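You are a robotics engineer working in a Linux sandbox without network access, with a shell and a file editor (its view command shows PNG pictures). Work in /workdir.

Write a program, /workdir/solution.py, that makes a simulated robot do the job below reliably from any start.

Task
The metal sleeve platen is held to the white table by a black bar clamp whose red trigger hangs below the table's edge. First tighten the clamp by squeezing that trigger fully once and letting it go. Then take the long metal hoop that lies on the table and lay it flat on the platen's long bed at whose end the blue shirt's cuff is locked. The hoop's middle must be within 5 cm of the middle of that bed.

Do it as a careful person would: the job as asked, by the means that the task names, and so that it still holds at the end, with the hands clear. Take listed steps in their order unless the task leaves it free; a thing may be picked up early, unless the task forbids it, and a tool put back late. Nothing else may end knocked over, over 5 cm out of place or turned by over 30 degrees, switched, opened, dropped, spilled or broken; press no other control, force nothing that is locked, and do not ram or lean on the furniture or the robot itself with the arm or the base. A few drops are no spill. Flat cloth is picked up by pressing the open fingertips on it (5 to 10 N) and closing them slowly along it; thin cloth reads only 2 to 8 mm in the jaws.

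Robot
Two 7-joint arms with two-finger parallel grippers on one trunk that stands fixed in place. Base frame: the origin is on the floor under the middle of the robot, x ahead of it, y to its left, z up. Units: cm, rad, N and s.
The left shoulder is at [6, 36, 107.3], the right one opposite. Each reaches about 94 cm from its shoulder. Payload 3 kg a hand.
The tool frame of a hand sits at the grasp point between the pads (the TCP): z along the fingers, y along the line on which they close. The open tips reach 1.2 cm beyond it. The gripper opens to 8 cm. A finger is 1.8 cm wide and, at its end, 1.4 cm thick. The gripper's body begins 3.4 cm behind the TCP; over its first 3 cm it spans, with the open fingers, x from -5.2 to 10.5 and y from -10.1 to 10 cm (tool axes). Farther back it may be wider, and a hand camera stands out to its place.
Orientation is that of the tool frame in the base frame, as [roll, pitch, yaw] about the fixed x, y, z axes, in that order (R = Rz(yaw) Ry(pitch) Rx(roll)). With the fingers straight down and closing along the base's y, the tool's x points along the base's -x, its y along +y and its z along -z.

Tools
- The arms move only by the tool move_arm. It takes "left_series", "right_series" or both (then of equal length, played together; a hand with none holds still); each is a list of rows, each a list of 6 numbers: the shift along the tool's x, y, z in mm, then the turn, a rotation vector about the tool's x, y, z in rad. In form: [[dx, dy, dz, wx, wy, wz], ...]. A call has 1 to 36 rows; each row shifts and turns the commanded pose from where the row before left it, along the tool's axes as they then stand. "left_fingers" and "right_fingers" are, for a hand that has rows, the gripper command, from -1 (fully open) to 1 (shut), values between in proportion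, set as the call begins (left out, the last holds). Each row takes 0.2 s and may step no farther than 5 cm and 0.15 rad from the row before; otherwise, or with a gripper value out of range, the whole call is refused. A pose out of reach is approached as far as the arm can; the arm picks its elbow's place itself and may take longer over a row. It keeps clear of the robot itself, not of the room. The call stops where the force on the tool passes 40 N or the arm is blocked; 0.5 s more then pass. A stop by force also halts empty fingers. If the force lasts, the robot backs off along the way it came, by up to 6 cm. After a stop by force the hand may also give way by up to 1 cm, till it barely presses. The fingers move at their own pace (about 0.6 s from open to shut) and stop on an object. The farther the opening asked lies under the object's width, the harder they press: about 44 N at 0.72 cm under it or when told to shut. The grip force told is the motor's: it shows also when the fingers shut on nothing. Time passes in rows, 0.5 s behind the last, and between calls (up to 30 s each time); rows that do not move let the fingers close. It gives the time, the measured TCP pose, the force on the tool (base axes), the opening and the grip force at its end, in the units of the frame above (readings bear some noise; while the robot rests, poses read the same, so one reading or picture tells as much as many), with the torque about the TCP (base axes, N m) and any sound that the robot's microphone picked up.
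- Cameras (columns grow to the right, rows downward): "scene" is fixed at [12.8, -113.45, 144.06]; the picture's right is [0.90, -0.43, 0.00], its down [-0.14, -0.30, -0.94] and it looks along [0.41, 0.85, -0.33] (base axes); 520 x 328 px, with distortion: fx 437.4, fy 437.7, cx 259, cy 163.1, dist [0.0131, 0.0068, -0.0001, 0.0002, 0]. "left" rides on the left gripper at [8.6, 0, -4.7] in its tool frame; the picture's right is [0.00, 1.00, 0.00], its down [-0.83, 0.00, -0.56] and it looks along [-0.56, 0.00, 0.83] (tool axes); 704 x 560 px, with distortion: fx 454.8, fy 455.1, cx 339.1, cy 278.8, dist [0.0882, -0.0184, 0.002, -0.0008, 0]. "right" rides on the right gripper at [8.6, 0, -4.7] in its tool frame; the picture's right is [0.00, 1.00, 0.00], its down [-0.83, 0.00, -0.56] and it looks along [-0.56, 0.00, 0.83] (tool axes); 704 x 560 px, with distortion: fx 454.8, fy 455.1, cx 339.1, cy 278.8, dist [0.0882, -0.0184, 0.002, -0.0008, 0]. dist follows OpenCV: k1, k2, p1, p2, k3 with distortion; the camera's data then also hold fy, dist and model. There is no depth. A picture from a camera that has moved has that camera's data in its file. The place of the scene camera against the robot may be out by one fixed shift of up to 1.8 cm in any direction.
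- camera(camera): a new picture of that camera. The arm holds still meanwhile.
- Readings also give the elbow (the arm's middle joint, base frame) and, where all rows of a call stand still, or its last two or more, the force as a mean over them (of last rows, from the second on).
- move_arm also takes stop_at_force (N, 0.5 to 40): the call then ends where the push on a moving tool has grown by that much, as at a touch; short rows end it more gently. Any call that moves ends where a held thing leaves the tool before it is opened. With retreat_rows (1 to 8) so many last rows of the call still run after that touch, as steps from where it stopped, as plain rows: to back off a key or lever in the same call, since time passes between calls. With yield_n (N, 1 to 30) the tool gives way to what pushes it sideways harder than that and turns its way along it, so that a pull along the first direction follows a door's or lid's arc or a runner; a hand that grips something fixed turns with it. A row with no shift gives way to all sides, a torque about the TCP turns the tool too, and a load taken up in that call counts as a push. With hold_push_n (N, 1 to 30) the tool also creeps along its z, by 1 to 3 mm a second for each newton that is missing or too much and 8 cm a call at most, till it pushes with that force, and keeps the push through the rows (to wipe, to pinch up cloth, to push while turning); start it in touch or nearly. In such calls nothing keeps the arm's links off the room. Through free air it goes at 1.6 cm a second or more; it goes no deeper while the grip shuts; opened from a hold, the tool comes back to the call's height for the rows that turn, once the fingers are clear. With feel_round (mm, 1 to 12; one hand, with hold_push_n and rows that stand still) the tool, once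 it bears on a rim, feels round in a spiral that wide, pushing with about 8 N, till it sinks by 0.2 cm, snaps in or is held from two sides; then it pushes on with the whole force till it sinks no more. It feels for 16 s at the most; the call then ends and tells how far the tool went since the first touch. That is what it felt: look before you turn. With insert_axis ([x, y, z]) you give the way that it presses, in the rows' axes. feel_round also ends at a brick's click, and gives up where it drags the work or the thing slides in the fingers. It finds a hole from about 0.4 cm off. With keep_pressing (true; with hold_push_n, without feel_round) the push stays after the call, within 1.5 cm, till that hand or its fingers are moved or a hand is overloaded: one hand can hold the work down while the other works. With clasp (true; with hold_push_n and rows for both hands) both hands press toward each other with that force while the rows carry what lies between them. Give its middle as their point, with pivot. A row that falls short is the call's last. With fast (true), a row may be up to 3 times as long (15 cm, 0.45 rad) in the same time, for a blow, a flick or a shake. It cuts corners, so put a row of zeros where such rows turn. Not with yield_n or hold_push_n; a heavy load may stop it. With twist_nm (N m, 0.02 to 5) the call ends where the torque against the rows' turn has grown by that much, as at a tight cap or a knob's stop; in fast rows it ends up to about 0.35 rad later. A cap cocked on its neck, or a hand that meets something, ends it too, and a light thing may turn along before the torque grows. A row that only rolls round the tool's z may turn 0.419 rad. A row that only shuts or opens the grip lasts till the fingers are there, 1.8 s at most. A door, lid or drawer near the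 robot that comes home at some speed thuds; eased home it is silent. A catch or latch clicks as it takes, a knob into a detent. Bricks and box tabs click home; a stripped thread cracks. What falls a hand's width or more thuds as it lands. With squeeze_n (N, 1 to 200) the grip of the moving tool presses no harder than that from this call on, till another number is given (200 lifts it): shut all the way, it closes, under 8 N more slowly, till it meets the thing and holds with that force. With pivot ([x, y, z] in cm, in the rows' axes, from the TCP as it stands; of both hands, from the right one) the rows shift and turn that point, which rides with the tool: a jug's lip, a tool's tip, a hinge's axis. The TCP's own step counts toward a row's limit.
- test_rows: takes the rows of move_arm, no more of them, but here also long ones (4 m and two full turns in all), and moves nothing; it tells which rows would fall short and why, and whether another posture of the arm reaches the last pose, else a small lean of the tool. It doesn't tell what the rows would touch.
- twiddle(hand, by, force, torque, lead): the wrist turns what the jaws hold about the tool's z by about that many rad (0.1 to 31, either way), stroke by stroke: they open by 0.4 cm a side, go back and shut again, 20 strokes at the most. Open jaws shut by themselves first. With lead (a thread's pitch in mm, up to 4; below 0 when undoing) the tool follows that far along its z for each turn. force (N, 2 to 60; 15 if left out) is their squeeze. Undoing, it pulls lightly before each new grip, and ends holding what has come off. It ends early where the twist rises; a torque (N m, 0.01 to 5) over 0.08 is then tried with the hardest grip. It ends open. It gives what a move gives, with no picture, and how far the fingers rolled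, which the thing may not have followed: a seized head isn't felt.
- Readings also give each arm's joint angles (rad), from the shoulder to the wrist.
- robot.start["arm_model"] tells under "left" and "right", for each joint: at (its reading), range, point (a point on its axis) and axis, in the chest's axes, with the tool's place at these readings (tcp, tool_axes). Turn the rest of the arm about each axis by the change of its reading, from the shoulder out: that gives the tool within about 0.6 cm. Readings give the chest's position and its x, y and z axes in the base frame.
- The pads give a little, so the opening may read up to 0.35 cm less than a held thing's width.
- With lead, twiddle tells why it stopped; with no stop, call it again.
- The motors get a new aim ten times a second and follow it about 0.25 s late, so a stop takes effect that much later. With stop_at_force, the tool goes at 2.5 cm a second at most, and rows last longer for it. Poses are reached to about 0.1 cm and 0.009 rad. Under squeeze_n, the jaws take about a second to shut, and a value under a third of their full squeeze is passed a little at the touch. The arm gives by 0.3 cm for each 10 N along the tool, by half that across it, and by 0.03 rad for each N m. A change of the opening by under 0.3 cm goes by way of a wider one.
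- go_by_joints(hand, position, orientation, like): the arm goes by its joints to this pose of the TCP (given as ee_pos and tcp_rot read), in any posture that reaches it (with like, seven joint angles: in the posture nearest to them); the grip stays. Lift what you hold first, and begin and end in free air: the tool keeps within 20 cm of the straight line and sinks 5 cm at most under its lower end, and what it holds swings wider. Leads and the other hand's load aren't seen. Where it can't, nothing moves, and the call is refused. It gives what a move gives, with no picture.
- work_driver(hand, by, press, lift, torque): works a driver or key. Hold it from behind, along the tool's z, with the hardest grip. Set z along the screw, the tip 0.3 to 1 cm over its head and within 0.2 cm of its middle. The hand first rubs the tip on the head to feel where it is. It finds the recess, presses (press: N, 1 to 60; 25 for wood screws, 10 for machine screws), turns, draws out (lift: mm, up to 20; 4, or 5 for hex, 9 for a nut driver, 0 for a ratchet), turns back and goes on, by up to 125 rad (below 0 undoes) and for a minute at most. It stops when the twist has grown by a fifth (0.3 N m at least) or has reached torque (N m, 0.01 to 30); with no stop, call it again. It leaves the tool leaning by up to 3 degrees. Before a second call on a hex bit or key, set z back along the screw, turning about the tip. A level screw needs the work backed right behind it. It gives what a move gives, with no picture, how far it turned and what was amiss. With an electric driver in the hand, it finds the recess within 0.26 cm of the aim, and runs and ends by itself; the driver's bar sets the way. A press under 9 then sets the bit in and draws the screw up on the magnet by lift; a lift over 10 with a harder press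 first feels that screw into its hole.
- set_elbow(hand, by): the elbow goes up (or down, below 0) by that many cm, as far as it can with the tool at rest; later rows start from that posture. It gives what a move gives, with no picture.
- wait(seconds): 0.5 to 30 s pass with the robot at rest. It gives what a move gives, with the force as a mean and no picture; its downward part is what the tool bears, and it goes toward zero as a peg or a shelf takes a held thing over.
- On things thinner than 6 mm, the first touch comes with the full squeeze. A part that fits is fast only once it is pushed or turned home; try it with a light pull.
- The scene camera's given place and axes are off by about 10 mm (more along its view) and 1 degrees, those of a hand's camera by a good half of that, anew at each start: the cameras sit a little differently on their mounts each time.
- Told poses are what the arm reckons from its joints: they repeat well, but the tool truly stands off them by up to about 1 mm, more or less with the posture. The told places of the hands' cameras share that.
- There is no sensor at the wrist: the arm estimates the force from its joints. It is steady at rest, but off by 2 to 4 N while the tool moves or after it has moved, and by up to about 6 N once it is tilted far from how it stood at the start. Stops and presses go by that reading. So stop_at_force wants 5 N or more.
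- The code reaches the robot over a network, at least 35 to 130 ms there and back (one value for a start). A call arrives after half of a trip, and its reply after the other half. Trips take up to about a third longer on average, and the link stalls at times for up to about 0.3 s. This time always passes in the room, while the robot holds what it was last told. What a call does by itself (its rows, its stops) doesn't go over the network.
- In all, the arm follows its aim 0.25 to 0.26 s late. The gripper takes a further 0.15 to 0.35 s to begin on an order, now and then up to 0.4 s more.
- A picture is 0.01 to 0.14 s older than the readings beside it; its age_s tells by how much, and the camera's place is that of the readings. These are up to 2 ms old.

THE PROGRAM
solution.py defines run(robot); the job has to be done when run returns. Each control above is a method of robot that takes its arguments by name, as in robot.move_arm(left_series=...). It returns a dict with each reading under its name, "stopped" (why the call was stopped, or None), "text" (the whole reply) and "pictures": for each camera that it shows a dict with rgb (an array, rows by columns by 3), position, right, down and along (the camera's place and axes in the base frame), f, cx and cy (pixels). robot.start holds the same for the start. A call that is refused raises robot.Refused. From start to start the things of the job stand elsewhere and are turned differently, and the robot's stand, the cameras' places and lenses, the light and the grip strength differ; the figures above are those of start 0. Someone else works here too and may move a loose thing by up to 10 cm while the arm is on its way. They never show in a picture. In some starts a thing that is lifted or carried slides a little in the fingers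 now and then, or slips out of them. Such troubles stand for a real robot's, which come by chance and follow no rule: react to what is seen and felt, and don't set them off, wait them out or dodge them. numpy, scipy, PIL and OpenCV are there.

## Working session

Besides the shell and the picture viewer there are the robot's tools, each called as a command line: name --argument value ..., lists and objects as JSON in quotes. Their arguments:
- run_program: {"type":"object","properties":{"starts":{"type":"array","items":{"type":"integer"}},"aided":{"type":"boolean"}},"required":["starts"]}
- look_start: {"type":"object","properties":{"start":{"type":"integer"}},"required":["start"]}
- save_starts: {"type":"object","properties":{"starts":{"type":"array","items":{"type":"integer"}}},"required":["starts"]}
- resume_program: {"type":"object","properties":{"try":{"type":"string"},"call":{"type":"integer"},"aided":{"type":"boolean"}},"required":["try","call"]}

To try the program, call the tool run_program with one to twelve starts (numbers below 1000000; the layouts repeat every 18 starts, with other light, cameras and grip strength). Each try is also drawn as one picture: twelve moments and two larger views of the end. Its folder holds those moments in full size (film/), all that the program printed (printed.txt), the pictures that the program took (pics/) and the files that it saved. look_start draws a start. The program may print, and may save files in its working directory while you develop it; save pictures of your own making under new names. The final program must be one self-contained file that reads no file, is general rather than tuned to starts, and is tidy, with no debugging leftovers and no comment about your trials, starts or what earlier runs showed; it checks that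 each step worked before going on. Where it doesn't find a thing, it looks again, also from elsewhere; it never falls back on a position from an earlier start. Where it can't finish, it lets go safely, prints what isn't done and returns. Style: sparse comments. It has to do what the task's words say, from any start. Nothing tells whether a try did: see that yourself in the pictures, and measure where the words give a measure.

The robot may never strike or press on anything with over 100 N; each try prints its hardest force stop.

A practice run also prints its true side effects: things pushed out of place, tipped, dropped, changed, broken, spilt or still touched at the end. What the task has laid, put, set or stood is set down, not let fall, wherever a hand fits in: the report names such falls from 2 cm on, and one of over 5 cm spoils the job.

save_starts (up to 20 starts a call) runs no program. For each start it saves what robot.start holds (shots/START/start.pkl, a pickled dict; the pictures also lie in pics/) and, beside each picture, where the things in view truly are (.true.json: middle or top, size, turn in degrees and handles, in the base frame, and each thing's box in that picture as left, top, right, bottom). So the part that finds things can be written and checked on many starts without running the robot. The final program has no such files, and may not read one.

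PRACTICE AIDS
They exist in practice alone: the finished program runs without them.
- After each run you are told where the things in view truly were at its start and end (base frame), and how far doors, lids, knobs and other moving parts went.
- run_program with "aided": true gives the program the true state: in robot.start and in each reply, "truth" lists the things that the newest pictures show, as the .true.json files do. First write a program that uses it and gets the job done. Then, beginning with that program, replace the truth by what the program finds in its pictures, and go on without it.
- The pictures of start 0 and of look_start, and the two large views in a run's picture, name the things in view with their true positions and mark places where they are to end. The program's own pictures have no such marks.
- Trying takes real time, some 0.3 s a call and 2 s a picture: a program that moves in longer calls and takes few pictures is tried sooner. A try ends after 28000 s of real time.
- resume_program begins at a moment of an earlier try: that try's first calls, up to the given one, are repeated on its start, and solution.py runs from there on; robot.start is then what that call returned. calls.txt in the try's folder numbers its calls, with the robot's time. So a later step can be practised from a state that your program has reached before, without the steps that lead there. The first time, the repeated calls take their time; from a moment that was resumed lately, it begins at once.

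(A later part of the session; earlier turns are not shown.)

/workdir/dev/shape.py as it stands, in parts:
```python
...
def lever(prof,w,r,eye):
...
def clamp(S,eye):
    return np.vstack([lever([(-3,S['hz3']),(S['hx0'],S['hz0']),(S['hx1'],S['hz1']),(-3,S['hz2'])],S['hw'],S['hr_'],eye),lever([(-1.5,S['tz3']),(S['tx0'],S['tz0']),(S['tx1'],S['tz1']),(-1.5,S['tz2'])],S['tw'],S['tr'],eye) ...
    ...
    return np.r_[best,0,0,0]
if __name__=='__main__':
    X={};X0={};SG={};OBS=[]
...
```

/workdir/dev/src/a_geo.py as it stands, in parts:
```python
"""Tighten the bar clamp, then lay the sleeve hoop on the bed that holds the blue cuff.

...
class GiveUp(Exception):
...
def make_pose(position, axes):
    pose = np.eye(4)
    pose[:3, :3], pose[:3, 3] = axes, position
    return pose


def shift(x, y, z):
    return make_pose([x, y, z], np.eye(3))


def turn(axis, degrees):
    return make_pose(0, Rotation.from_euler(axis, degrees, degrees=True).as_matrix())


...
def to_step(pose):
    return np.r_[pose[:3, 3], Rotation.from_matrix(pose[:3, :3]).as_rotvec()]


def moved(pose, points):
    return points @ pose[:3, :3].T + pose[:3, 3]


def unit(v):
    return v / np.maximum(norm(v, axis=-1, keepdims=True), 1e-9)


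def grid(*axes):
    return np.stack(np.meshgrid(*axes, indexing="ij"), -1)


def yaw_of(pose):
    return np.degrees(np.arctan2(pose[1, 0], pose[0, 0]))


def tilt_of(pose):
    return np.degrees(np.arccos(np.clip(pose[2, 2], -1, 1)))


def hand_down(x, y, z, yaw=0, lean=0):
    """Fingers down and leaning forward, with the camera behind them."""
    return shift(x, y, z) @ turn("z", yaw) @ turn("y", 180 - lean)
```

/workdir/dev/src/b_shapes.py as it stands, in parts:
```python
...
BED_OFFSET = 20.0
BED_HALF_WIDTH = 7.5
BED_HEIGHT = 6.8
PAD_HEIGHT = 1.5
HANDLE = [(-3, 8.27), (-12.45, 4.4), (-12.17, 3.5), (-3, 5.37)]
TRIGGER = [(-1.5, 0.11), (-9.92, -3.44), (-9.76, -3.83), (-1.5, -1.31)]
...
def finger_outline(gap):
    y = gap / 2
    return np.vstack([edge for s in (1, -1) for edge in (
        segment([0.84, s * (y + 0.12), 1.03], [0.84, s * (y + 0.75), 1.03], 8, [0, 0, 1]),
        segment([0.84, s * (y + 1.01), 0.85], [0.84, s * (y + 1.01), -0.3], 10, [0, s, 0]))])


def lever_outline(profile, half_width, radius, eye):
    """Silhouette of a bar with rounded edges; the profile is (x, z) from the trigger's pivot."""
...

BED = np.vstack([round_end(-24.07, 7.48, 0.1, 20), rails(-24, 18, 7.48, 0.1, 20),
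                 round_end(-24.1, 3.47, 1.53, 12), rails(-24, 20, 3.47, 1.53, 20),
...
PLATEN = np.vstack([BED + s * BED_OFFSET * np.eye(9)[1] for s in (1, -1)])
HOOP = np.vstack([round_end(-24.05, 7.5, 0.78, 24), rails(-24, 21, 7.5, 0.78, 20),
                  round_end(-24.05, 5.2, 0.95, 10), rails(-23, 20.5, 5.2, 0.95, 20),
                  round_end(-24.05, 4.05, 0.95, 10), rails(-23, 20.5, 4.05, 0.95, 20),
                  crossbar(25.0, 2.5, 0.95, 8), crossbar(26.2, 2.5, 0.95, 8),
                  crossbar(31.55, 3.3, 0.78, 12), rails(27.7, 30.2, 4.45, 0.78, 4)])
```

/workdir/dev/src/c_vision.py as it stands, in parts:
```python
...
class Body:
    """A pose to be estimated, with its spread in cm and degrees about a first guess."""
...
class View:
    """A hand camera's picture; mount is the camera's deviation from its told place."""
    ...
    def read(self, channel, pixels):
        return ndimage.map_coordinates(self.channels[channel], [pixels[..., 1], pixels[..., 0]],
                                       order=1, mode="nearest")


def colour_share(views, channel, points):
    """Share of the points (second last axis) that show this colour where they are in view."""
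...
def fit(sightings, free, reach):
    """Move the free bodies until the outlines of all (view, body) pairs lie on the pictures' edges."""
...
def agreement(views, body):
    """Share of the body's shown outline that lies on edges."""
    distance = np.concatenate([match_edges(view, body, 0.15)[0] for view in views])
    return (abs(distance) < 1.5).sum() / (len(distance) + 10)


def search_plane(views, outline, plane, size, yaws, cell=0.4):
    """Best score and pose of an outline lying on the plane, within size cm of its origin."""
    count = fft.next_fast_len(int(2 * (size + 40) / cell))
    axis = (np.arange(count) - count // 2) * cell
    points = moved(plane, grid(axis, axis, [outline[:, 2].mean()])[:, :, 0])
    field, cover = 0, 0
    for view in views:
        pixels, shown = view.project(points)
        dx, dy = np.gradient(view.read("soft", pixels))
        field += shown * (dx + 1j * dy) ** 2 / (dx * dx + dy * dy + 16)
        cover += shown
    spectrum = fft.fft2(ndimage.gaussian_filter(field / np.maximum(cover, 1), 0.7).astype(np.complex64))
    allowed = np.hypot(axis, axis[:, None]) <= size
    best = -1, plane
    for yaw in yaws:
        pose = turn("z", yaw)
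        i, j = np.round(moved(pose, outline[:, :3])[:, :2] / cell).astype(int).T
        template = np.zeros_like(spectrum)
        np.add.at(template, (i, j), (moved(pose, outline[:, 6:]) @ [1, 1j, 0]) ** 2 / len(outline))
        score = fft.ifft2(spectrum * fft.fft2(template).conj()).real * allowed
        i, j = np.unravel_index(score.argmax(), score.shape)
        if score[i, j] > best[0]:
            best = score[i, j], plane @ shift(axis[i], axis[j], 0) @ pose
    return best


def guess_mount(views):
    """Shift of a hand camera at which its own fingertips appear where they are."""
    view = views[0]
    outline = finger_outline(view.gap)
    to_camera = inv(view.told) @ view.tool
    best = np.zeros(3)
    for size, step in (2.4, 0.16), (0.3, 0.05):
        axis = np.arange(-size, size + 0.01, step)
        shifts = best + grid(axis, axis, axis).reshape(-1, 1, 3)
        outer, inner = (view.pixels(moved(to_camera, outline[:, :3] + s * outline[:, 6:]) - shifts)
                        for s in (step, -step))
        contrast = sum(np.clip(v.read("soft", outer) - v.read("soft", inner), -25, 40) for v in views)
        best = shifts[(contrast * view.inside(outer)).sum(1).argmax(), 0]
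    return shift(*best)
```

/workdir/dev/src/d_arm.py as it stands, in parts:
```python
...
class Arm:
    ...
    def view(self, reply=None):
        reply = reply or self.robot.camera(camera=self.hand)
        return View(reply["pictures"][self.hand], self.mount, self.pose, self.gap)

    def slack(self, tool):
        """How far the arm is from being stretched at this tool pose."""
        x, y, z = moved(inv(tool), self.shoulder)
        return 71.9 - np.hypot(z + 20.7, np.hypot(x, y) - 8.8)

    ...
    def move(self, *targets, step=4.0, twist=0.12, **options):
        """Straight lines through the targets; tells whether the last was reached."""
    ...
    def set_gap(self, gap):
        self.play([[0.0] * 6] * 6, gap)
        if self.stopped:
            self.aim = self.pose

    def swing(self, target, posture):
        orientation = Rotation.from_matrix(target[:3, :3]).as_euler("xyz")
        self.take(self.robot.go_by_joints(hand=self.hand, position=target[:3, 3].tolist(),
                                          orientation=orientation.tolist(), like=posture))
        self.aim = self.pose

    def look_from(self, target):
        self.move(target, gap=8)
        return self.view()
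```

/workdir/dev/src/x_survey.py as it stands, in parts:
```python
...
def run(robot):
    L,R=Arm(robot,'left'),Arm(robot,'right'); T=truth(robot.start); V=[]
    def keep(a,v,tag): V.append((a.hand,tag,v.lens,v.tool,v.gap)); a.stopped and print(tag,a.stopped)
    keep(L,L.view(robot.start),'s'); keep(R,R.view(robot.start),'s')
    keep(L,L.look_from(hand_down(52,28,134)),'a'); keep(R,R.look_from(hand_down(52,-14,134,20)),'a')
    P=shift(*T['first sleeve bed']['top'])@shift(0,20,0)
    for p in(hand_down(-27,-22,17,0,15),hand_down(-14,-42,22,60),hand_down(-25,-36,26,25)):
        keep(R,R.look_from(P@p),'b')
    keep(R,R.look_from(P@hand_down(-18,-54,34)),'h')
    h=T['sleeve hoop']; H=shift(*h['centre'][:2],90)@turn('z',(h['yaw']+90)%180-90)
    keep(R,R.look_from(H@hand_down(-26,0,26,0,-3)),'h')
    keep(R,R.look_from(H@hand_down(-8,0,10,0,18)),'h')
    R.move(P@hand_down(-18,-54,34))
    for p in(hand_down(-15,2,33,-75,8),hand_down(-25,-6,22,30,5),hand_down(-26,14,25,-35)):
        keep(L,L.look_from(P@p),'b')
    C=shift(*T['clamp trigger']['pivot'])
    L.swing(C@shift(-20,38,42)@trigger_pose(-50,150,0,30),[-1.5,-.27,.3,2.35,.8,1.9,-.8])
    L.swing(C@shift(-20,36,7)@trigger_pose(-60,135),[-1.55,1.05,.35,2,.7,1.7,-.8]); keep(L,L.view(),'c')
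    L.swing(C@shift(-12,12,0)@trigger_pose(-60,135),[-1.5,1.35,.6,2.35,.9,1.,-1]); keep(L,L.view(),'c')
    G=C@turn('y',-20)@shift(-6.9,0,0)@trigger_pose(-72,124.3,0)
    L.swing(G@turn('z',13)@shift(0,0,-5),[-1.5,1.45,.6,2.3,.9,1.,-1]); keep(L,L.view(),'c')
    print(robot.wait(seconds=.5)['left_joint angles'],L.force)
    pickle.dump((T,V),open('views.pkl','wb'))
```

```bash
cd /workdir/dev; cat > off.py <<'E'
import sys,glob,pickle,time
for f in('a_geo','b_shapes','c_vision'): exec(open(f'/workdir/dev/src/{f}.py').read())
np.set_printoptions(precision=2,suppress=True,linewidth=200)
def err(a,b): s=to_step(inv(b)@a); return s*[1,1,1,57.3,57.3,57.3]
def load(d):
    T,V=pickle.load(open(d+'/views.pkl','rb'))
    M={h:Body(np.eye(4),[.7,.7,.9,.6,.6,.6]) for h in('left','right')}; vs=[]
    for h,tag,lens,tool,gap in V:
        v=View(lens,M[h],tool,gap); v.h=h; v.tag=tag; vs.append(v)
    return T,M,vs
def fingers(vs,M):
    S=[]
    for h in M:
        w=[v for v in vs if v.h==h and v.tag in 'sab']; M[h].pose=guess_mount(w[:2]); k=inv(w[0].told)@w[0].tool
        S+=[(v,Body(v.told@k,[1]*6,finger_outline(8),signed=True)) for v in w[:2]]
    return S
def one(d):
    T,M,vs=load(d); t=time.time(); o=[d[-8:]]
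    P=shift(*T['first sleeve bed']['top'])@shift(0,20,0); C=shift(*T['clamp trigger']['pivot']); h=T['sleeve hoop']; H=shift(*h['centre'][:2],90)@turn('z',h['yaw'])
    S=fingers(vs,M); g={h:M[h].pose[:3,3].copy() for h in M}
    first=[v for v in vs if v.tag in 'sa']
    rs=[search_plane(first,PLATEN,shift(75,15,z),35,range(-18,19,3),.6) for z in range(86,110,2)]
    sc,pose=max(rs,key=lambda r:r[0]); o+=['platen',np.array([r[0] for r in rs]),err(pose,P)]
    pl=Body(pose,[5,5,5,.05,.05,5],PLATEN); S+=[(v,pl) for v in first]
    fit(S,[pl,*M.values()],1.2); o+=['\n  ',err(pl.pose,P),round(agreement(first,pl),2)]
    S+=[(v,pl) for v in vs if v.tag=='b']; fit(S,[pl,*M.values()],1.); o+=[err(pl.pose,P),np.array([agreement([v],pl) for v in vs if v.tag in 'sab'])]
    o+=['\n  mount']+[(g[h],err(M[h].pose,np.eye(4))) for h in M]+[np.array([agreement([v],b) for v,b in S[:4]])]
    top=[v for v in vs if v.tag in 'sab']
    core=np.array([[x,0,z] for p in(HANDLE,TRIGGER) for x,z in np.linspace(np.mean(p[::3],0),np.mean(p[1:3],0),5)[1:]])
    cand=grid(np.arange(-36,-5),np.arange(-14,15),np.arange(-40,-14)).reshape(-1,1,3)
    sh=colour_share(top,'red',moved(pl.pose,cand+core)); c0=pl.pose@shift(*cand[sh>sh.max()*.93,0].mean(0))
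    cl=Body(c0,[3,3,3,.2,.2,2],clamp_outline,'not red',True); o+=['\n  clamp',round(sh.max(),2),err(c0,C)[:3]]
    CS=[(v,cl) for v in top]; fit(CS,[cl],1.2); o+=[err(cl.pose,C)]
    for v in vs:
        if v.tag=='c':
            CS.append((v,cl)); fit(S+CS,[cl,M['left']],.6); o+=[err(cl.pose,C)[[0,1,2,5]],round(agreement([v],cl),2)]
    o+=['\n  blue',colour_share(top,'blue',moved(pl.pose,grid(np.arange(21,31),np.arange(-3,4),[1]).reshape(-1,3)+[[[0,-20,0]],[[0,20,0]]]))]
    hv=[v for v in vs if v.tag=='h']
    sc,pose=search_plane(hv[:1],HOOP,pl.pose@shift(10,-55,-BED_HEIGHT),30,range(0,360,2)); o+=['hoop',round(sc,2),err(pose,H)[[0,1,5]]]
    hp=Body(pose,[2,2,.1,.3,.1,3],HOOP)
    for i in(1,2,3):
        fit([(v,hp) for v in hv[:i]],[hp],.5); o+=[err(hp.pose,H)[[0,1,2,5]],round(agreement(hv[i-1:i],hp),2)]
    o+=[round(time.time()-t,1)]
    return ' '.join(str(x).replace('array','') for x in o)
if __name__=='__main__':
    from multiprocessing import Pool
    for s in Pool(2).map(one,sorted(glob.glob('../runs/016_*'))): print(s)
E
OMP_NUM_THREADS=1 OPENBLAS_NUM_THREADS=1 python off.py
```

```text
6_start0 platen [0.33 0.36 0.4  0.45 0.5  0.62 0.55 0.46 0.38 0.33 0.32 0.29] [-0.1 -0.4 -0.8  0.   0.   0. ] 
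   [ 0.15  0.13 -0.19  0.05 -0.1   0.35] 0.89 [ 0.08 -0.06 -0.16 -0.02 -0.06 -0.03] [0.93 0.74 0.87 0.58 0.75 0.83 0.81 0.71 0.77 0.84] 
  mount (([-1.01, -0.27, -0.96]), ([-1.12, -0.25, -0.93, -0.08,  0.7 ,  0.21])) (([ 0.  , -0.06, -0.17]), ([ 0.03, -0.03, -0.13,  0.12,  0.03,  0.51])) [0.78 0.78 0.78 0.78] 
  clamp 0.61 [1.01 0.16 1.29] [ 0.01  0.17 -0.13 -0.09 -0.04  0.42] [-0.05  0.11 -0.08  0.16] 0.85 [-0.09  0.05 -0.01  0.24] 0.83 [-0.11  0.02  0.   -0.01] 0.65 
  blue [0.48 0.  ] hoop 0.6 [ 0.03 -0.09 -0.03] [ 0.05 -0.04 -0.19 -0.26] 0.86 [ 0.04 -0.1  -0.3  -0.31] 0.91 [ 0.04 -0.07 -0.15 -0.23] 0.67 2.8
_start11 platen [0.3  0.32 0.39 0.39 0.46 0.61 0.53 0.5  0.37 0.33 0.3  0.29] [ 0.5  0.  -0.8  0.   0.   0. ] 
   [ 0.15  0.09 -0.25 -0.02 -0.04  0.25] 0.87 [ 0.04 -0.07 -0.17 -0.08 -0.09  0.04] [0.9  0.63 0.85 0.86 0.77 0.8  0.84 0.79 0.92 0.79] 
  mount (([ 0.21, -0.21, -0.16]), ([ 0.12, -0.1 , -0.18,  0.7 ,  0.21, -0.57])) (([-0.8 , -0.48, -0.06]), ([-0.7 , -0.55, -0.05, -0.23, -0.45,  0.11])) [0.78 0.78 0.61 0.61] 
  clamp 0.64 [ 0.98 -0.02  0.88] [ 0.07  0.01 -0.12 -0.03 -0.16  0.39] [ 0.08 -0.03 -0.01  0.29] 0.85 [ 0.07 -0.02  0.02  0.25] 0.64 [0.04 0.02 0.03 0.1 ] 0.71 
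  blue [0.46 0.  ] hoop 0.54 [-0.36 -0.23  0.04] [-0.06 -0.07 -0.12  0.18] 0.87 [-0.01 -0.02 -0.05  0.27] 0.92 [ 0.01 -0.01  0.04  0.27] 0.67 2.8
_start12 platen [0.32 0.33 0.36 0.41 0.51 0.62 0.54 0.5  0.4  0.35 0.34 0.29] [ 0.5  0.2 -0.8  0.   0.   0. ] 
   [ 0.64 -0.19 -0.59 -0.02 -0.01  0.03] 0.89 [ 0.04 -0.03 -0.2  -0.01 -0.11  0.05] [0.93 0.27 0.88 0.84 0.72 0.85 0.85 0.78 0.79 0.9 ] 
  mount (([ 0.37, -0.27,  1.33]), ([ 0.48, -0.43,  0.95,  0.45, -0.12, -0.87])) (([-0.43, -0.06, -0.12]), ([-0.51, -0.04, -0.14,  0.07,  0.11, -0.41])) [0.67 0.67 0.78 0.78] 
  clamp 0.62 [0.89 0.12 0.92] [ 0.09  0.03 -0.17 -0.24 -0.1   0.21] [ 0.06 -0.   -0.05  0.2 ] 0.67 [-0.02  0.05 -0.05  0.6 ] 0.68 [-0.03  0.08 -0.05  0.41] 0.67 
  blue [0.49 0.  ] hoop 0.61 [-0.18  0.24  1.05] [-0.03  0.08 -0.2   0.27] 0.85 [-0.04  0.03 -0.23  0.28] 0.78 [-0.03  0.01 -0.14  0.34] 0.72 2.7
_start15 platen [0.36 0.36 0.37 0.38 0.46 0.59 0.52 0.48 0.36 0.32 0.31 0.3 ] [-0.1  0.  -0.8  0.   0.   0. ] 
   [ 0.27 -0.07 -0.61 -0.04  0.05  0.17] 0.86 [-0.05  0.01 -0.22  0.02  0.04  0.03] [0.88 0.74 0.88 0.83 0.77 0.81 0.82 0.66 0.77 0.7 ] 
  mount (([-0.16,  0.05, -0.55]), ([ 0.13, -0.28, -0.99, -1.  , -0.19,  0.26])) (([-0.22, -0.53,  1.65]), ([-0.24, -0.46,  1.68,  0.37, -0.09, -0.11])) [0.76 0.76 0.71 0.71] 
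  clamp 0.63 [1.44 0.15 1.25] [ 1.3   0.21  0.35  0.08 -0.04 -0.03] [1.26 0.2  0.45 0.  ] 0.29 [1.08 0.18 0.54 0.47] 0.45 [1.11 0.13 0.55 0.11] 0.41 
  blue [0.48 0.  ] hoop 0.58 [ 0.13  0.08 -0.97] [ 0.02  0.   -0.33 -0.26] 0.87 [ 0.07 -0.03 -0.32 -0.27] 0.83 [ 0.1  -0.02 -0.16 -0.29] 0.57 2.8
_start17 platen [0.35 0.38 0.37 0.38 0.45 0.56 0.5  0.43 0.35 0.29 0.29 0.29] [ 0.1 -0.4 -0.8  0.   0.   0. ] 
   [-0.19 -0.01 -0.33  0.03  0.07 -0.  ] 0.88 [-0.04 -0.16 -0.29  0.03  0.04 -0.07] [0.87 0.53 0.85 0.77 0.75 0.76 0.82 0.73 0.82 0.77] 
  mount (([0.05, 0.42, 0.04]), ([ 0.16,  0.42,  0.02,  0.12, -0.12,  1.02])) (([ 0.58, -0.32, -0.11]), ([ 0.47, -0.42, -0.03, -0.64,  0.27, -0.5 ])) [0.78 0.78 0.61 0.61] 
  clamp 0.51 [1.45 0.27 2.33] [ 1.23  0.57  1.71 -0.08  0.05  0.16] [1.35 0.63 1.73 0.35] 0.31 [1.32 0.6  1.73 0.3 ] 0.26 [1.26 0.58 1.75 0.09] 0.16 
  blue [0.46 0.  ] hoop 0.57 [-0.53 -0.35 -1.07] [-0.16 -0.2  -0.47 -0.31] 0.86 [-0.15 -0.12 -0.4  -0.29] 0.89 [-0.15 -0.12 -0.27 -0.3 ] 0.81 2.7
6_start2 platen [0.27 0.29 0.31 0.34 0.39 0.5  0.42 0.38 0.3  0.27 0.27 0.3 ] [ 3.9 -0.2 -0.8  0.   0.   0. ] 
   [ 3.61 -0.05 -0.27  0.06  0.    0.36] 0.61 [ 3.57 -0.12 -0.16  0.06 -0.    0.03] [0.81 0.36 0.75 0.63 0.51 0.61 0.58 0.53 0.56 0.6 ] 
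  mount (([-0.16,  0.16, -0.12]), ([-0.22,  0.2 , -0.11,  0.06,  0.54,  0.22])) (([ 0.05,  0.16, -0.78]), ([ 0.15,  0.2 , -0.81,  0.39, -0.53,  0.19])) [0.78 0.78 0.78 0.78] 
  clamp 0.49 [1.23 0.12 1.72] [1.68 0.13 0.46 0.18 0.04 0.13] [1.54 0.11 0.5  0.14] 0.3 [1.44 0.14 0.58 0.31] 0.27 [ 1.22  0.09  0.56 -0.38] 0.42 
  blue [0.27 0.  ] hoop 0.59 [ 0.31 -0.07 -0.97] [ 0.08  0.11 -0.19  0.05] 0.83 [ 0.06  0.11 -0.21  0.02] 0.77 [ 0.06  0.08 -0.16  0.07] 0.63 2.7
6_start4 platen [0.32 0.31 0.37 0.4  0.46 0.6  0.53 0.49 0.4  0.35 0.32 0.3 ] [ 0.1 -0.2 -0.8  0.   0.   0. ] 
   [ 0.01  0.11 -0.33  0.04 -0.02  0.13] 0.88 [ 0.01 -0.15 -0.27  0.01 -0.02 -0.08] [0.91 0.58 0.86 0.84 0.77 0.79 0.82 0.74 0.83 0.81] 
  mount (([ 0.27, -0.01, -0.01]), ([ 0.29, -0.03, -0.03, -0.04,  0.2 ,  0.36])) (([-0.16,  0.22, -0.15]), ([-0.07,  0.28, -0.17,  0.41, -0.28,  0.49])) [0.78 0.78 0.72 0.61] 
  clamp 0.59 [1.46 0.07 1.51] [ 1.96  0.04  0.57  0.19  0.   -0.2 ] [ 1.95  0.02  0.66 -0.27] 0.29 [1.82 0.08 0.72 0.18] 0.52 [1.76 0.11 0.74 0.04] 0.3 
  blue [0.47 0.  ] hoop 0.65 [-0.03  0.37  0.92] [-0.03  0.15 -0.33  0.02] 0.89 [-0.08  0.1  -0.4  -0.  ] 0.77 [-0.02  0.1  -0.26 -0.02] 0.73 2.8
6_start7 platen [0.31 0.3  0.31 0.35 0.45 0.54 0.45 0.39 0.31 0.29 0.28 0.28] [ 4.5  0.4 -0.8  0.   0.   0. ] 
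   [ 4.26 -0.09 -0.23  0.02  0.   -0.09] 0.79 [ 4.   -0.07 -0.24 -0.04  0.02 -0.03] [0.85 0.51 0.81 0.69 0.55 0.62 0.6  0.58 0.69 0.59] 
  mount (([-0.59,  0.48,  0.62]), ([-0.64,  0.48,  0.57, -0.06, -0.26, -0.67])) (([ 0.  , -0.32,  0.53]), ([ 0.07, -0.29,  0.59,  0.05, -0.35,  0.01])) [0.77 0.77 0.78 0.78] 
  clamp 0.45 [1.12 0.43 3.32] [1.12 0.75 2.45 0.04 0.03 2.29] [ 1.32  0.59  2.2  -0.44] 0.15 [ 1.23  0.55  2.29 -0.94] 0.1 [ 1.18  0.53  2.34 -1.01] 0.1 
  blue [0.26 0.  ] hoop 0.53 [0.21 0.08 0.97] [ 0.14  0.1  -0.19 -0.23] 0.87 [-0.01  0.09 -0.2  -0.3 ] 0.82 [-0.01  0.08 -0.11 -0.24] 0.73 2.8
```

```bash
cd /workdir/dev; sed -i 's/7.48, 0.1,/7.48, -0.1,/g; s/1\.53/1.33/g; s/0\.78, /0.6, /g; s/0\.95, /0.8, /g' src/b_shapes.py; tail -12 src/b_shapes.py; cat > off2.py <<'E'
from off import *
def one(d):
    T,M,vs=load(d); t=time.time(); o=[d[-8:]]
    P=shift(*T['first sleeve bed']['top'])@shift(0,20,0); C=shift(*T['clamp trigger']['pivot']); h=T['sleeve hoop']; H=shift(*h['centre'][:2],90)@turn('z',h['yaw'])
    S=fingers(vs,M)
    first=[v for v in vs if v.tag in 'sa']; top=[v for v in vs if v.tag in 'sab']
    sc,pose=max([search_plane(first,PLATEN,shift(75,15,z),35,range(-18,19,3),.6) for z in range(86,110,2)],key=lambda r:r[0])
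    pl=Body(pose,[5,5,5,.03,.03,5],PLATEN); S+=[(v,pl) for v in top]
    fit(S,[pl,*M.values()],1.2)
    ends=PLATEN[abs(PLATEN[:,6])>.5]
    sc,pl.pose=search_plane(top,ends,pl.pose,10,[0]); o+=[round(sc,2)]
    fit(S,[pl,*M.values()],1.); o+=[err(pl.pose,P),round(agreement(top,pl),2)]
    core=np.array([[x,0,z] for p in(HANDLE,TRIGGER) for a,b in((0,1),(3,2)) for x,z in np.linspace(p[a],p[b],3)])
    def vote(vs,pose,size,step):
        a=np.arange(-size,size+.01,step); cand=grid(a,a,a).reshape(-1,1,3)
        sh=colour_share(vs,'red',moved(pose,cand+core)); o.append(round(sh.max(),2)); return pose@shift(*cand[sh>=sh.max()*.97,0].mean(0))
    c0=vote(top,pl.pose@shift(-20,0,-27),15,1)
    cl=Body(c0,[3,3,3,.2,.2,2],clamp_outline,'not red',True); o+=['\n  clamp',err(c0,C)[:3]]
    cs=[]
    for v in vs:
        if v.tag=='c':
            cs.append(v)
            if len(cs)<3: cl.pose=vote(top+3*cs,cl.pose,4,.4); o+=[err(cl.pose,C)[:3]]; fit([(v,cl) for v in top+cs],[cl],1.2)
            fit(S+[(v,cl) for v in top+cs],[cl,M['left']],.6); o+=[err(cl.pose,C)[[0,1,2,5]],round(agreement([v],cl),2)]
    hv=[v for v in vs if v.tag=='h']
    sc,pose=search_plane(hv[:1],HOOP,pl.pose@shift(10,-55,-BED_HEIGHT),30,range(0,360,2)); o+=['\n  hoop',round(sc,2)]
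    hp=Body(pose,[2,2,.1,.3,.1,3],HOOP)
    for i in(1,2,3):
        fit([(v,hp) for v in hv[:i]],[hp],.5); o+=[err(hp.pose,H)[[0,1,2,5]],round(agreement(hv[i-1:i],hp),2)]
    o+=[round(time.time()-t,1)]
    return ' '.join(str(x).replace('array','') for x in o)
if __name__=='__main__':
    from multiprocessing import Pool
    for s in Pool(2).map(one,sorted(glob.glob('../runs/016_*'))): print(s)
E
export OMP_NUM_THREADS=1 OPENBLAS_NUM_THREADS=1; python off2.py
```

```text
BED = np.vstack([round_end(-24.07, 7.48, -0.1, 20), rails(-24, 18, 7.48, -0.1, 20),
                 round_end(-24.1, 3.47, 1.33, 12), rails(-24, 20, 3.47, 1.33, 20),
                 crossbar(24.8, 1.5, 1.33, 3)])
PLATEN = np.vstack([BED + s * BED_OFFSET * np.eye(9)[1] for s in (1, -1)])
HOOP = np.vstack([round_end(-24.05, 7.5, 0.6, 24), rails(-24, 21, 7.5, 0.6, 20),
                  round_end(-24.05, 5.2, 0.8, 10), rails(-23, 20.5, 5.2, 0.8, 20),
                  round_end(-24.05, 4.05, 0.8, 10), rails(-23, 20.5, 4.05, 0.8, 20),
                  crossbar(25.0, 2.5, 0.8, 8), crossbar(26.2, 2.5, 0.8, 8),
                  crossbar(31.55, 3.3, 0.6, 12), rails(27.7, 30.2, 4.45, 0.6, 4)])


6_start0 0.55 [ 0.08 -0.06  0.04 -0.01 -0.03 -0.03] 0.85 0.59 
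  clamp [-0.01  0.05  1.03] 0.71 [-0.01  0.31  0.04] [-0.06  0.12 -0.09  0.16] 0.85 0.78 [ 0.07  0.29 -0.03] [-0.1   0.06 -0.01  0.25] 0.83 [-0.11  0.02 -0.   -0.01] 0.65 
  hoop 0.59 [ 0.04 -0.03 -0.02 -0.27] 0.85 [ 0.03 -0.11 -0.14 -0.33] 0.91 [ 0.03 -0.07  0.   -0.23] 0.67 3.6
_start11 0.56 [ 0.02 -0.06  0.01 -0.05 -0.04  0.07] 0.9 0.62 
  clamp [-0.06 -0.01  0.49] 0.74 [0.07 0.05 0.14] [ 0.06 -0.03 -0.01  0.37] 0.85 0.8 [0.15 0.15 0.17] [ 0.05 -0.02  0.02  0.24] 0.64 [0.02 0.02 0.04 0.07] 0.73 
  hoop 0.55 [-0.07 -0.07  0.04  0.19] 0.86 [-0.01 -0.02  0.1   0.28] 0.92 [-0.   -0.    0.19  0.28] 0.67 3.7
_start12 0.56 [ 0.02 -0.02 -0.04  0.   -0.06  0.03] 0.89 0.61 
  clamp [-0.06  0.07  0.93] 0.72 [-0.17  0.24  0.06] [-0.    0.01 -0.07  0.27] 0.68 0.78 [-0.05  0.26  0.02] [-0.04  0.05 -0.05  0.48] 0.73 [-0.05  0.07 -0.06  0.36] 0.65 
  hoop 0.61 [-0.    0.07 -0.06  0.26] 0.85 [-0.01  0.02 -0.08  0.28] 0.77 [ 0.01 -0.    0.03  0.33] 0.74 3.6
_start15 0.58 [-0.08  0.03 -0.05 -0.    0.03  0.07] 0.85 0.59 
  clamp [-0.07  0.23  0.09] 0.72 [-0.1   0.31  0.16] [-0.23  0.26  0.    1.54] 0.78 0.78 [-0.06  0.36  0.17] [-0.17  0.13  0.07  0.95] 0.64 [-0.16  0.09  0.07  0.68] 0.42 
  hoop 0.58 [ 0.03 -0.   -0.17 -0.21] 0.87 [ 0.08 -0.04 -0.16 -0.23] 0.83 [ 0.11 -0.03  0.02 -0.25] 0.57 3.6
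_start17 0.42 [-0.04 -0.17 -0.08  0.02  0.02 -0.07] 0.84 0.49 
  clamp [-0.15 -0.03  1.43] 0.66 [-0.01  0.75  0.27] [-0.19  0.04 -0.1   0.41] 0.63 0.74 [0.05 0.65 0.21] [-0.1   0.02 -0.03 -0.01] 0.81 [-0.09  0.02 -0.03  0.04] 0.77 
  hoop 0.57 [-0.16 -0.2  -0.28 -0.3 ] 0.86 [-0.14 -0.12 -0.21 -0.29] 0.88 [-0.14 -0.11 -0.09 -0.3 ] 0.81 3.6
6_start2 0.36 [ 0.3   0.06  0.03  0.03 -0.    0.35] 0.58 0.44 
  clamp [0.69 0.55 2.03] 0.64 [0.53 0.75 0.15] [0.39 0.26 0.17 0.15] 0.66 0.73 [0.5  0.69 0.12] [ 0.44  0.2   0.22 -0.3 ] 0.36 [ 0.41  0.13  0.24 -0.23] 0.49 
  hoop 0.55 [-1.39  0.95  0.12 -0.27] 0.67 [-1.4   0.94  0.13 -0.18] 0.24 [-1.41  0.94  0.13 -0.16] 0.26 3.6
6_start4 0.42 [ 0.01 -0.15 -0.08  0.    0.   -0.07] 0.87 0.58 
  clamp [-0.09  0.14  0.92] 0.72 [-0.26  0.52  0.23] [-0.13  0.01 -0.06  0.52] 0.84 0.78 [-0.18  0.58  0.28] [-0.15 -0.04 -0.04  0.31] 0.83 [-0.13 -0.02 -0.06  0.42] 0.69 
  hoop 0.65 [-0.03  0.15 -0.15  0.03] 0.89 [-0.08  0.1  -0.22  0.  ] 0.77 [-0.02  0.1  -0.08 -0.01] 0.73 3.6
6_start7 0.36 [ 0.09 -0.05 -0.03 -0.02 -0.01 -0.04] 0.87 0.45 
  clamp [-0.    0.05  1.46] 0.64 [-0.    0.66  0.  ] [ 0.04  0.09 -0.16  0.35] 0.72 0.73 [0.04 0.53 0.02] [-0.06  0.02 -0.11  0.18] 0.84 [-0.05 -0.04 -0.12 -0.17] 0.77 
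  hoop 0.53 [ 0.44  0.01  0.1  -0.1 ] 0.81 [ 0.47  0.05  0.04 -0.17] 0.79 [ 0.49  0.03  0.1  -0.17] 0.65 3.6
```

```bash
cd /workdir/dev/src; cat >> a_geo.py <<'E'
def hand_sideways(yaw, spin, slope=0, roll=0):
    """Fingers level and pointing along yaw, then spun about their own axis."""
    level = make_pose(0, [[0, 0, 1], [1, 0, 0], [0, 1, 0]])
    return turn("y", -slope) @ turn("x", roll) @ turn("z", yaw) @ level @ turn("z", spin)


E
python - <<'E'
s=open('d_arm.py').read()
s=s.replace("self.move(target, gap=8)\n","self.move(target, target, target, gap=8)\n")
s=s.replace("""like=posture))
        self.aim = self.pose
""","""like=posture))
        self.aim = self.pose
        return not self.stopped
""")
open('d_arm.py','w').write(s)
s=open('c_vision.py').read()
s=s.replace('''def search_plane(''','''def best_fit(views, outline, poses, spread, reach=0.6):
    """Agreement and pose of the best of the fits that begin at the given poses."""
    results = []
    for pose in poses:
        body = Body(pose, spread, outline)
        fit([(view, body) for view in views], [body], reach)
        results.append((agreement(views, body), body.pose))
    return max(results, key=lambda result: result[0])


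def search_plane(''')
s=s.replace('''def guess_mount(''','''def search_clamp(views, pose, size, step):
    """Best score and place of the two red levers within a cube about the pose."""
    core = np.array([[x, 0, z] for lever in (HANDLE, TRIGGER) for a, b in (lever[:2], lever[2:])
                     for x, z in np.linspace(a, b, 3)])
    axis = np.arange(-size, size + 0.01, step)
    shifts = grid(axis, axis, axis).reshape(-1, 1, 3)
    score = colour_share(views, "red", moved(pose, shifts + core))
    return score.max(), pose @ shift(*shifts[score >= 0.97 * score.max(), 0].mean(0))


def guess_mount(''')
open('c_vision.py','w').write(s)
E
cat > e_survey.py <<'E'
# ---------------------------------------------------------------- survey

SEARCH_VIEWS = [(hand_down(44, 28, 134), hand_down(44, -14, 134, 20)),
                (hand_down(48, 50, 136, -10), hand_down(48, 5, 136)),
                (hand_down(52, 10, 136, -20), hand_down(52, -35, 136, 10))]
PLATEN_VIEWS = {"right": [hand_down(-28, -25, 17, 0, 15), hand_down(-14, -42, 22, 60), hand_down(-25, -36, 26, 25)],
                "left": [hand_down(-15, 2, 33, -75, 8), hand_down(-25, -6, 22, 30, 5), hand_down(-26, 14, 25, -35)]}
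RIGHT_REST = hand_down(-18, -54, 34)


class Scene:
    """Finds the platen, the cuff's bed and the clamp, and calibrates the hand cameras on them."""

    def __init__(self, robot, left, right):
        self.left, self.right = left, right
        self.views = [arm.view(robot.start) for arm in (left, right)]
        self.sightings = []
        for left_pose, right_pose in SEARCH_VIEWS:
            self.views += [left.look_from(left_pose), right.look_from(right_pose)]
            if self.find_platen() and self.find_bed() and self.find_clamp():
                return
        raise GiveUp("the platen with its cuff and clamp was not found")

    def find_platen(self):
        score, pose = max((search_plane(self.views, PLATEN, shift(75, 15, z), 35, range(-24, 25, 3), 0.6)
                           for z in range(84, 110, 2)), key=lambda result: result[0])
        log('platen', score, pose[:3, 3])
        if score < 0.42:
            return False
        self.left.move(pose @ PLATEN_VIEWS["left"][-1])
        self.views += [self.right.look_from(pose @ place) for place in PLATEN_VIEWS["right"]]
        self.right.move(pose @ RIGHT_REST)
        self.views += [self.left.look_from(pose @ place) for place in PLATEN_VIEWS["left"]]

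        # The round ends of a bed and of its pad look alike, so both matches are tried.
        mounts = [self.left.mount, self.right.mount]
        fingers = [pair for mount in mounts for pair in self.finger_sightings(mount)]
        results = []
        for offset in 0, -4, 4:
            platen = Body(pose @ shift(offset, 0, 0), [5, 5, 5, 0.03, 0.03, 5], PLATEN)
            sightings = fingers + [(view, platen) for view in self.views]
            for mount in mounts:
                mount.pose = mount.guess
            for reach in 1.4, 0.8:
                fit(sightings, [platen] + mounts, reach)
            results.append((agreement(self.views, platen), platen.pose, sightings, [m.pose for m in mounts]))
        score, self.platen, self.sightings, poses = max(results, key=lambda result: result[0])
        self.left.mount.pose, self.right.mount.pose = poses
        log('fit', [r[0] for r in results], to_step(self.platen))
        return score > 0.6

    def finger_sightings(self, mount):
        views = [view for view in self.views if view.mount is mount][1:4]
        mount.guess = guess_mount(views)
        return [(view, Body(view.tool, [1] * 6, finger_outline(view.gap), signed=True)) for view in views]

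    def find_bed(self):
        beds = [self.platen @ shift(0, s * BED_OFFSET, 0) for s in (-1, 1)]
        far_end = grid(np.arange(21, 31), np.arange(-3, 4), [1]).reshape(-1, 3)
        blue = [colour_share(self.views, "blue", moved(bed, far_end)) for bed in beds]
        self.bed = beds[np.argmax(blue)]
        log('blue', blue, self.bed[:3, 3])
        return max(blue) > 0.1

    def find_clamp(self):
        score, pose = search_clamp(self.views, self.platen @ shift(-20, 0, -27), 15, 1)
        self.clamp = Body(pose, [3, 3, 3, 0.2, 0.2, 1], clamp_outline, "not red", signed=True)
        log('clamp', score, pose[:3, 3])
        return score > 0.25

    def refine_clamp(self, view):
        """Adds a view from beside the clamp; tells whether the levers are seen as expected."""
        self.views.append(view)
        self.clamp.pose = search_clamp(self.views + 2 * [view], self.clamp.pose, 4, 0.4)[1]
        sightings = [(v, self.clamp) for v in self.views]
        fit(sightings, [self.clamp], 1.2)
        fit(sightings + self.sightings, [self.clamp, view.mount], 0.6)
        log('refine', to_step(self.clamp.pose), agreement([view], self.clamp))
        return agreement([view], self.clamp) > 0.4


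E
cat > f_clamp.py <<'E'
# ---------------------------------------------------------------- the clamp

# Round the platen and down beside the trigger, with the elbow out and away from the beds.
WAY_TO_CLAMP = [
    (shift(-20, 38, 42) @ hand_sideways(-50, 150, roll=30), [-1.5, -0.27, 0.3, 2.35, 0.8, 1.9, -0.8]),
    (shift(-20, 36, 7) @ hand_sideways(-60, 135, slope=20), [-1.55, 1.05, 0.35, 2.0, 0.7, 1.7, -0.8]),
    (shift(-12, 12, 0) @ hand_sideways(-60, 135, slope=20), [-1.5, 1.35, 0.6, 2.35, 0.9, 1.0, -1.0])]
SQUEEZE_POSTURE = [-1.5, 1.45, 0.6, 2.3, 0.9, 1.0, -1.0]
END_STOP_MOMENT = 5.2  # N m about the pivot, more than the trigger's spring gives


def on_trigger(clamp, angle):
    """The jaws stand askew on the trigger, so that they carry it round whatever their strength."""
    return clamp @ turn("y", angle - 20) @ shift(-6.9, 0, 0) @ hand_sideways(-72, 124.3)


def squeeze_trigger(arm, clamp):
    """One stroke up to the handle and back; tells whether the end stop was felt."""
    def moment():
        return -(arm.torque + np.cross((arm.pose - clamp)[:3, 3] / 100, arm.force)) @ clamp[:3, 1]

    loose = on_trigger(clamp, 0) @ turn("z", 13)
    outside = loose @ shift(0, 0, -5)
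    full = False
    if (arm.swing(outside, SQUEEZE_POSTURE) and arm.move(outside, gap=6)
            and arm.move(loose, step=0.7, stop_at_force=10)):
        idle_force, idle_moment = arm.force, moment()
        way, give = [on_trigger(clamp, 0)], np.zeros(3)
        arm.move(way[0], twist=0.05)
        for angle in [6, 12, 17, 21, 24, 26, *range(28, 42)]:
            way.append(shift(*give) @ on_trigger(clamp, angle))
            arm.move(way[-1], twist=0.04)
            load = arm.force - idle_force
            give += 0.012 * unit(load) * max(norm(load) - 18, 0)
            travel = np.degrees(to_step(inv(clamp) @ arm.pose @ inv(way[0]) @ clamp)[4])
            log('  sq', angle, travel, moment() - idle_moment, load, arm.gap, arm.heard, arm.stopped)
            if arm.stopped or moment() - idle_moment > END_STOP_MOMENT:
                full = not arm.stopped and travel > 23
                break
        arm.move(*way[-2::-1], loose, twist=0.06, gap=6)
    arm.move(outside, step=1.0)
    return full


def tighten_clamp(scene, robot):
    arm = scene.left
    home = scene.platen @ PLATEN_VIEWS["left"][-1], list(robot.start["left_joint angles"])
    way_back = [home]
    try:
        for number, (place, posture) in enumerate(WAY_TO_CLAMP):
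            target = scene.clamp.pose @ place
            if not arm.swing(target, posture):
                raise GiveUp("the way to the clamp is blocked")
            way_back.append((target, posture))
            seen = number > 0 and scene.refine_clamp(arm.look_from(target))
        for back in 4, 8, 12:
            if seen and squeeze_trigger(arm, scene.clamp.pose):
                break
            seen = scene.refine_clamp(arm.look_from(target @ shift(0, 0, -back)))
        else:
            raise GiveUp("the trigger could not be squeezed fully")
        arm.swing(*way_back.pop())
        trigger = Body(scene.clamp.pose, [1] * 6, lambda eye: lever_outline(TRIGGER, 0.6, 0.55, eye), "not red", True)
        log('back', agreement([arm.look_from(target)], trigger))
    finally:
        all(arm.swing(*stop) for stop in reversed(way_back))


E
cat > g_hoop.py <<'E'
# ---------------------------------------------------------------- the hoop
# One rail alone would roll out of the jaws, so the fingers are spread inside the hoop near its middle.

LEAN = 18
TIP_HEIGHT = 1.45
NARROW = 1.5
WATCH = hand_down(-15, 22, 33, -75, 8)
HOOP_VIEWS = [hand_down(-18, -34, 34), hand_down(-24, -14, 30, 10), hand_down(-18, -56, 32, 15),
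              hand_down(-30, -30, 40, -15)]


def holds_hoop(arm):
    return 4.9 < arm.gap < 6.2


def facing_away(hoop, bed):
    """The hoop's frame with its x axis pointing away from the robot, level if it lies flat."""
    if tilt_of(hoop) < 1.5:
        hoop = shift(*hoop[:3, 3]) @ turn("z", yaw_of(hoop))
    return hoop if hoop[:3, 0] @ bed[:3, 0] > 0 else hoop @ turn("z", 180)


def in_hoop(frame, along, height=0.0):
    return frame @ hand_down(along, 0, TIP_HEIGHT + height, lean=LEAN)


def nearest_to_middle(arm, frame):
    """The place along the hoop that is closest to its middle and within reach."""
    for along in np.arange(0, -21, -0.25):
        if arm.slack(in_hoop(frame, along)) > 0.5:
            return along
    raise GiveUp("the hoop or the bed is out of reach")


def locate_hoop(scene, views):
    """Agreement and pose of the hoop: on the table, on the bed or leaning between the two."""
    bed = scene.bed
    pose = search_plane(views[:1], HOOP, bed @ shift(10, -38, -BED_HEIGHT), 28, range(0, 360, 2))[1]
    results = [best_fit(views, HOOP, [pose], [2, 2, 0.2, 0.7, 0.3, 3])]
    if results[0][0] < 0.7:
        yaws = [a + b for a in (0, 180) for b in range(-30, 31, 2)]
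        planes = [bed @ shift(0, 0, 0.7)]
        planes += [bed @ shift(0, -BED_HALF_WIDTH, 0.3) @ turn("x", slope) for slope in (12, 24, 36, 48)]
        for plane in planes:
            pose = search_plane(views[:1], HOOP, plane, 14, yaws)[1]
            poses = [pose @ shift(x, 0, 0) @ turn("z", a) for x in (0, -2, 2) for a in (0, 180)]
            results.append(best_fit(views, HOOP, poses, [3, 3, 1, 8, 3, 5], 1.0))
    log('locate', [r[0] for r in results])
    return max(results, key=lambda result: result[0])


def find_hoop(scene, places):
    for place in places:
        score, hoop = locate_hoop(scene, [scene.right.look_from(scene.bed @ place), scene.left.view()])
        log('hoop', score, hoop[:3, 3], yaw_of(hoop), tilt_of(hoop))
        if score > 0.6:
            return hoop
    raise GiveUp("the hoop was not found")


def let_go(arm):
    arm.set_gap(NARROW)
    log('let go', arm.pose[:3, 3], arm.force, arm.heard, arm.stopped)
    arm.move(shift(-1.5, 0, 4) @ arm.pose, shift(-8, 0, 14) @ arm.pose, step=2.0, gap=NARROW)


def take_hoop(arm, hoop, frame, along):
    """Spreads the fingers in the hoop if it still lies where it was seen."""
    hover = shift(0, 0, 10) @ in_hoop(frame, along - 5)
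    arm.move(hover, hover, hover, gap=NARROW)
    score, now = best_fit([arm.view()], HOOP, [hoop], [0.3, 0.3, 0.2, 0.5, 0.2, 0.5], 0.4)
    log('close', score, to_step(inv(hoop) @ now), along)
    if score < 0.45:
        return False
    touched = (arm.move(in_hoop(frame, along, 3), step=2.0)
               and not arm.move(in_hoop(frame, along, -0.9), step=0.25, stop_at_force=6))
    log('touch', arm.pose[:3, 3], (inv(frame) @ arm.pose)[:3, 3], arm.force)
    if touched and (inv(frame) @ arm.pose)[2, 3] < TIP_HEIGHT + 0.6:
        arm.move(shift(0, 0, 0.1) @ arm.pose)
        arm.set_gap(8)
        log('spread', arm.gap, arm.force)
        if holds_hoop(arm):
            return True
    let_go(arm)
    return False


def hoop_in_hand(scene, expected):
    """The hoop's pose in the right hand as the left camera sees it."""
    tool = scene.right.pose
    poses = [tool @ expected @ shift(x, 0, 0) @ turn("y", pitch) for x in (0, -1.5, 1.5, -3, 3) for pitch in (0, -3, 3)]
    score, hoop = best_fit([scene.left.view()], HOOP, poses, [2, 0.05, 0.1, 0.2, 2, 0.1])
    log('in hand', score, to_step(inv(tool @ expected) @ hoop) * [1, 1, 1, 57, 57, 57], scene.right.gap, scene.right.force)
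    return inv(tool) @ hoop if score > 0.4 else expected


def carry_hoop(scene, hoop):
    """Lifts the hoop, brings it over the bed and sets it down round the pad."""
    arm, bed = scene.right, scene.bed
    start = arm.aim
    grip = inv(arm.pose) @ hoop
    grip[1, 3] = 0

    def over_bed(height):
        frame = facing_away(arm.pose @ grip, bed)
        along = (inv(frame) @ arm.pose)[0, 3]
        return in_hoop(bed @ shift(0.15, 0, PAD_HEIGHT), along, height)

    lifted = shift(start[0, 3] - 1.5, start[1, 3], over_bed(3.5)[2, 3]) @ hand_down(0, 0, 0, yaw_of(start) + 180, LEAN)
    arm.move(lifted, step=1.5)
    if not holds_hoop(arm):
        return
    grip = hoop_in_hand(scene, grip)
    if arm.stopped or tilt_of(arm.pose @ grip) > 4:
        arm.move(start, step=1.0, stop_at_force=10)
        return
    arm.move(over_bed(3.5), step=2.5)
    if not holds_hoop(arm):
        return
    grip = hoop_in_hand(scene, grip)
    arm.move(over_bed(1.2), step=0.8)
    arm.move(over_bed(-0.25), step=0.25, stop_at_force=6)
    log('down', arm.pose[:3, 3], yaw_of(arm.pose), arm.force, arm.gap, arm.heard, arm.stopped)


def lay_hoop(scene):
    arm, bed = scene.right, scene.bed
    scene.left.look_from(bed @ WATCH)
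    places = HOOP_VIEWS
    for _ in range(10):
        hoop = find_hoop(scene, places)
        x, y, z = (inv(bed) @ hoop)[:3, 3]
        if np.hypot(x, y) < 3 and abs(z) < 2.5 and tilt_of(hoop) < 4:
            print(f"The hoop lies {np.hypot(x, y):.1f} cm from the bed's middle, tilted by {tilt_of(hoop):.1f} degrees.")
            return
        frame = facing_away(hoop, bed)
        along = min(nearest_to_middle(arm, frame), nearest_to_middle(arm, bed @ shift(0, 0, 5)))
        if not take_hoop(arm, hoop, frame, along):
            continue
        if along < -4:
            arm.move(shift(along - 2, 0, 0.1) @ arm.aim, step=0.8)
        else:
            carry_hoop(scene, hoop)
            places = HOOP_VIEWS[1:] + HOOP_VIEWS[:1]
        let_go(arm)
    raise GiveUp("the hoop would not come to lie on the bed")


def run(robot):
    left, right = Arm(robot, "left"), Arm(robot, "right")
    scene = Scene(robot, left, right)
    tighten_clamp(scene, robot)
    lay_hoop(scene)
E
cat > z_log.py <<'E'


def log(*a):
    def f(x):
        if isinstance(x,str) or x is None: return (x or '')[:70]
        return str(np.round(np.array(x,float),2).tolist())
    with open('log.txt','a') as o: o.write(' '.join(f(x) for x in a)+'\n')
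E
cat > ../mk.sh <<'E'
cd /workdir/dev/src; cat a_geo.py b_shapes.py c_vision.py d_arm.py e_survey.py f_clamp.py g_hoop.py z_log.py "$@" > /workdir/solution.py; python -m py_compile /workdir/solution.py
E
sh ../mk.sh
```

```text
(no output)
```

run_program --starts '[2,5]'

```text
start 2: the program ran to its end; ended at 115 s after 71 calls; force stops 0; side effects: none; picture: runs/017_start2/film.png
truly, at the start (base frame, cm): clamp trigger middle [43.7, 24.6, 69.1], turned to -0.0 degrees (shut 0.0, open 24.0); sleeve hoop middle [94.0, -28.0, 90.6], turned -149.0 degrees; first sleeve bed top [69.3, 4.2, 96.8], turned 0.0 degrees; bar clamp middle [57.2, 24.6, 79.1], turned 0.0 degrees; sleeve platen middle [72.3, 24.1, 94.1], turned 0.0 degrees; clamp release button middle [49.3, 22.4, 80.6], slid to -0.0 (shut 0.0, open 0.6); clamp jaw middle [50.9, 24.6, 77.4], slid to 0.05 (shut 0.0, open -10.5)
truly, at the end (base frame, cm): clamp trigger middle [43.7, 24.6, 69.1], turned to -0.0 degrees (shut 0.0, open 24.0); sleeve hoop middle [68.9, 4.0, 98.3], turned 179.0 degrees; first sleeve bed top [69.3, 4.2, 96.8], turned 0.0 degrees; bar clamp middle [57.2, 24.6, 79.1], turned 0.0 degrees; sleeve platen middle [72.3, 24.1, 94.1], turned 0.0 degrees
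truly, parts that move: clamp trigger turns from 0 (shut) to 24 (open) degrees: -0 at the start, -0 to 24 on the way, -0 at the end; clamp release button slides from 0 (shut) to 6 (open) mm: -0 at the start, -0 to -0 on the way, -0 at the end; clamp jaw slides from 0 (shut) to -105 (open) mm: 0.5 at the start, 0.5 to 0.7 on the way, 0.7 at the end; first cuff lock turns from 0 (shut) to 100 (open) degrees: 0.7 at the start, 0.7 to 0.7 on the way, 0.7 at the end
The hoop lies 0.9 cm from the bed's middle, tilted by 1.4 degrees.

start 5: the program ran to its end; ended at 119 s after 72 calls; force stops 0; side effects: none; picture: runs/017_start5/film.png
truly, at the start (base frame, cm): clamp trigger middle [53.7, 29.6, 69.1], turned to -0.0 degrees (shut 0.0, open 24.0); sleeve hoop middle [86.5, -24.3, 90.6], turned -153.0 degrees; first sleeve bed top [79.3, 9.2, 96.8], turned 0.0 degrees; bar clamp middle [67.2, 29.6, 79.1], turned 0.0 degrees; sleeve platen middle [82.3, 29.1, 94.1], turned 0.0 degrees; clamp release button middle [59.3, 27.4, 80.6], slid to -0.0 (shut 0.0, open 0.6); clamp jaw middle [60.9, 29.6, 77.4], slid to 0.05 (shut 0.0, open -10.5)
truly, at the end (base frame, cm): clamp trigger middle [53.7, 29.6, 69.1], turned to -0.0 degrees (shut 0.0, open 24.0); sleeve hoop middle [78.9, 9.0, 98.3], turned 179.0 degrees; first sleeve bed top [79.3, 9.2, 96.8], turned 0.0 degrees; bar clamp middle [67.2, 29.6, 79.1], turned 0.0 degrees; sleeve platen middle [82.3, 29.1, 94.1], turned 0.0 degrees
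truly, parts that move: clamp trigger turns from 0 (shut) to 24 (open) degrees: -0 at the start, -0 to 24 on the way, -0 at the end; clamp release button slides from 0 (shut) to 6 (open) mm: -0 at the start, -0 to -0 on the way, -0 at the end; clamp jaw slides from 0 (shut) to -105 (open) mm: 0.5 at the start, 0.5 to 0.7 on the way, 0.7 at the end; first cuff lock turns from 0 (shut) to 100 (open) degrees: 0.7 at the start, 0.7 to 0.7 on the way, 0.7 at the end
The hoop lies 0.3 cm from the bed's middle, tilted by 1.7 degrees.
```

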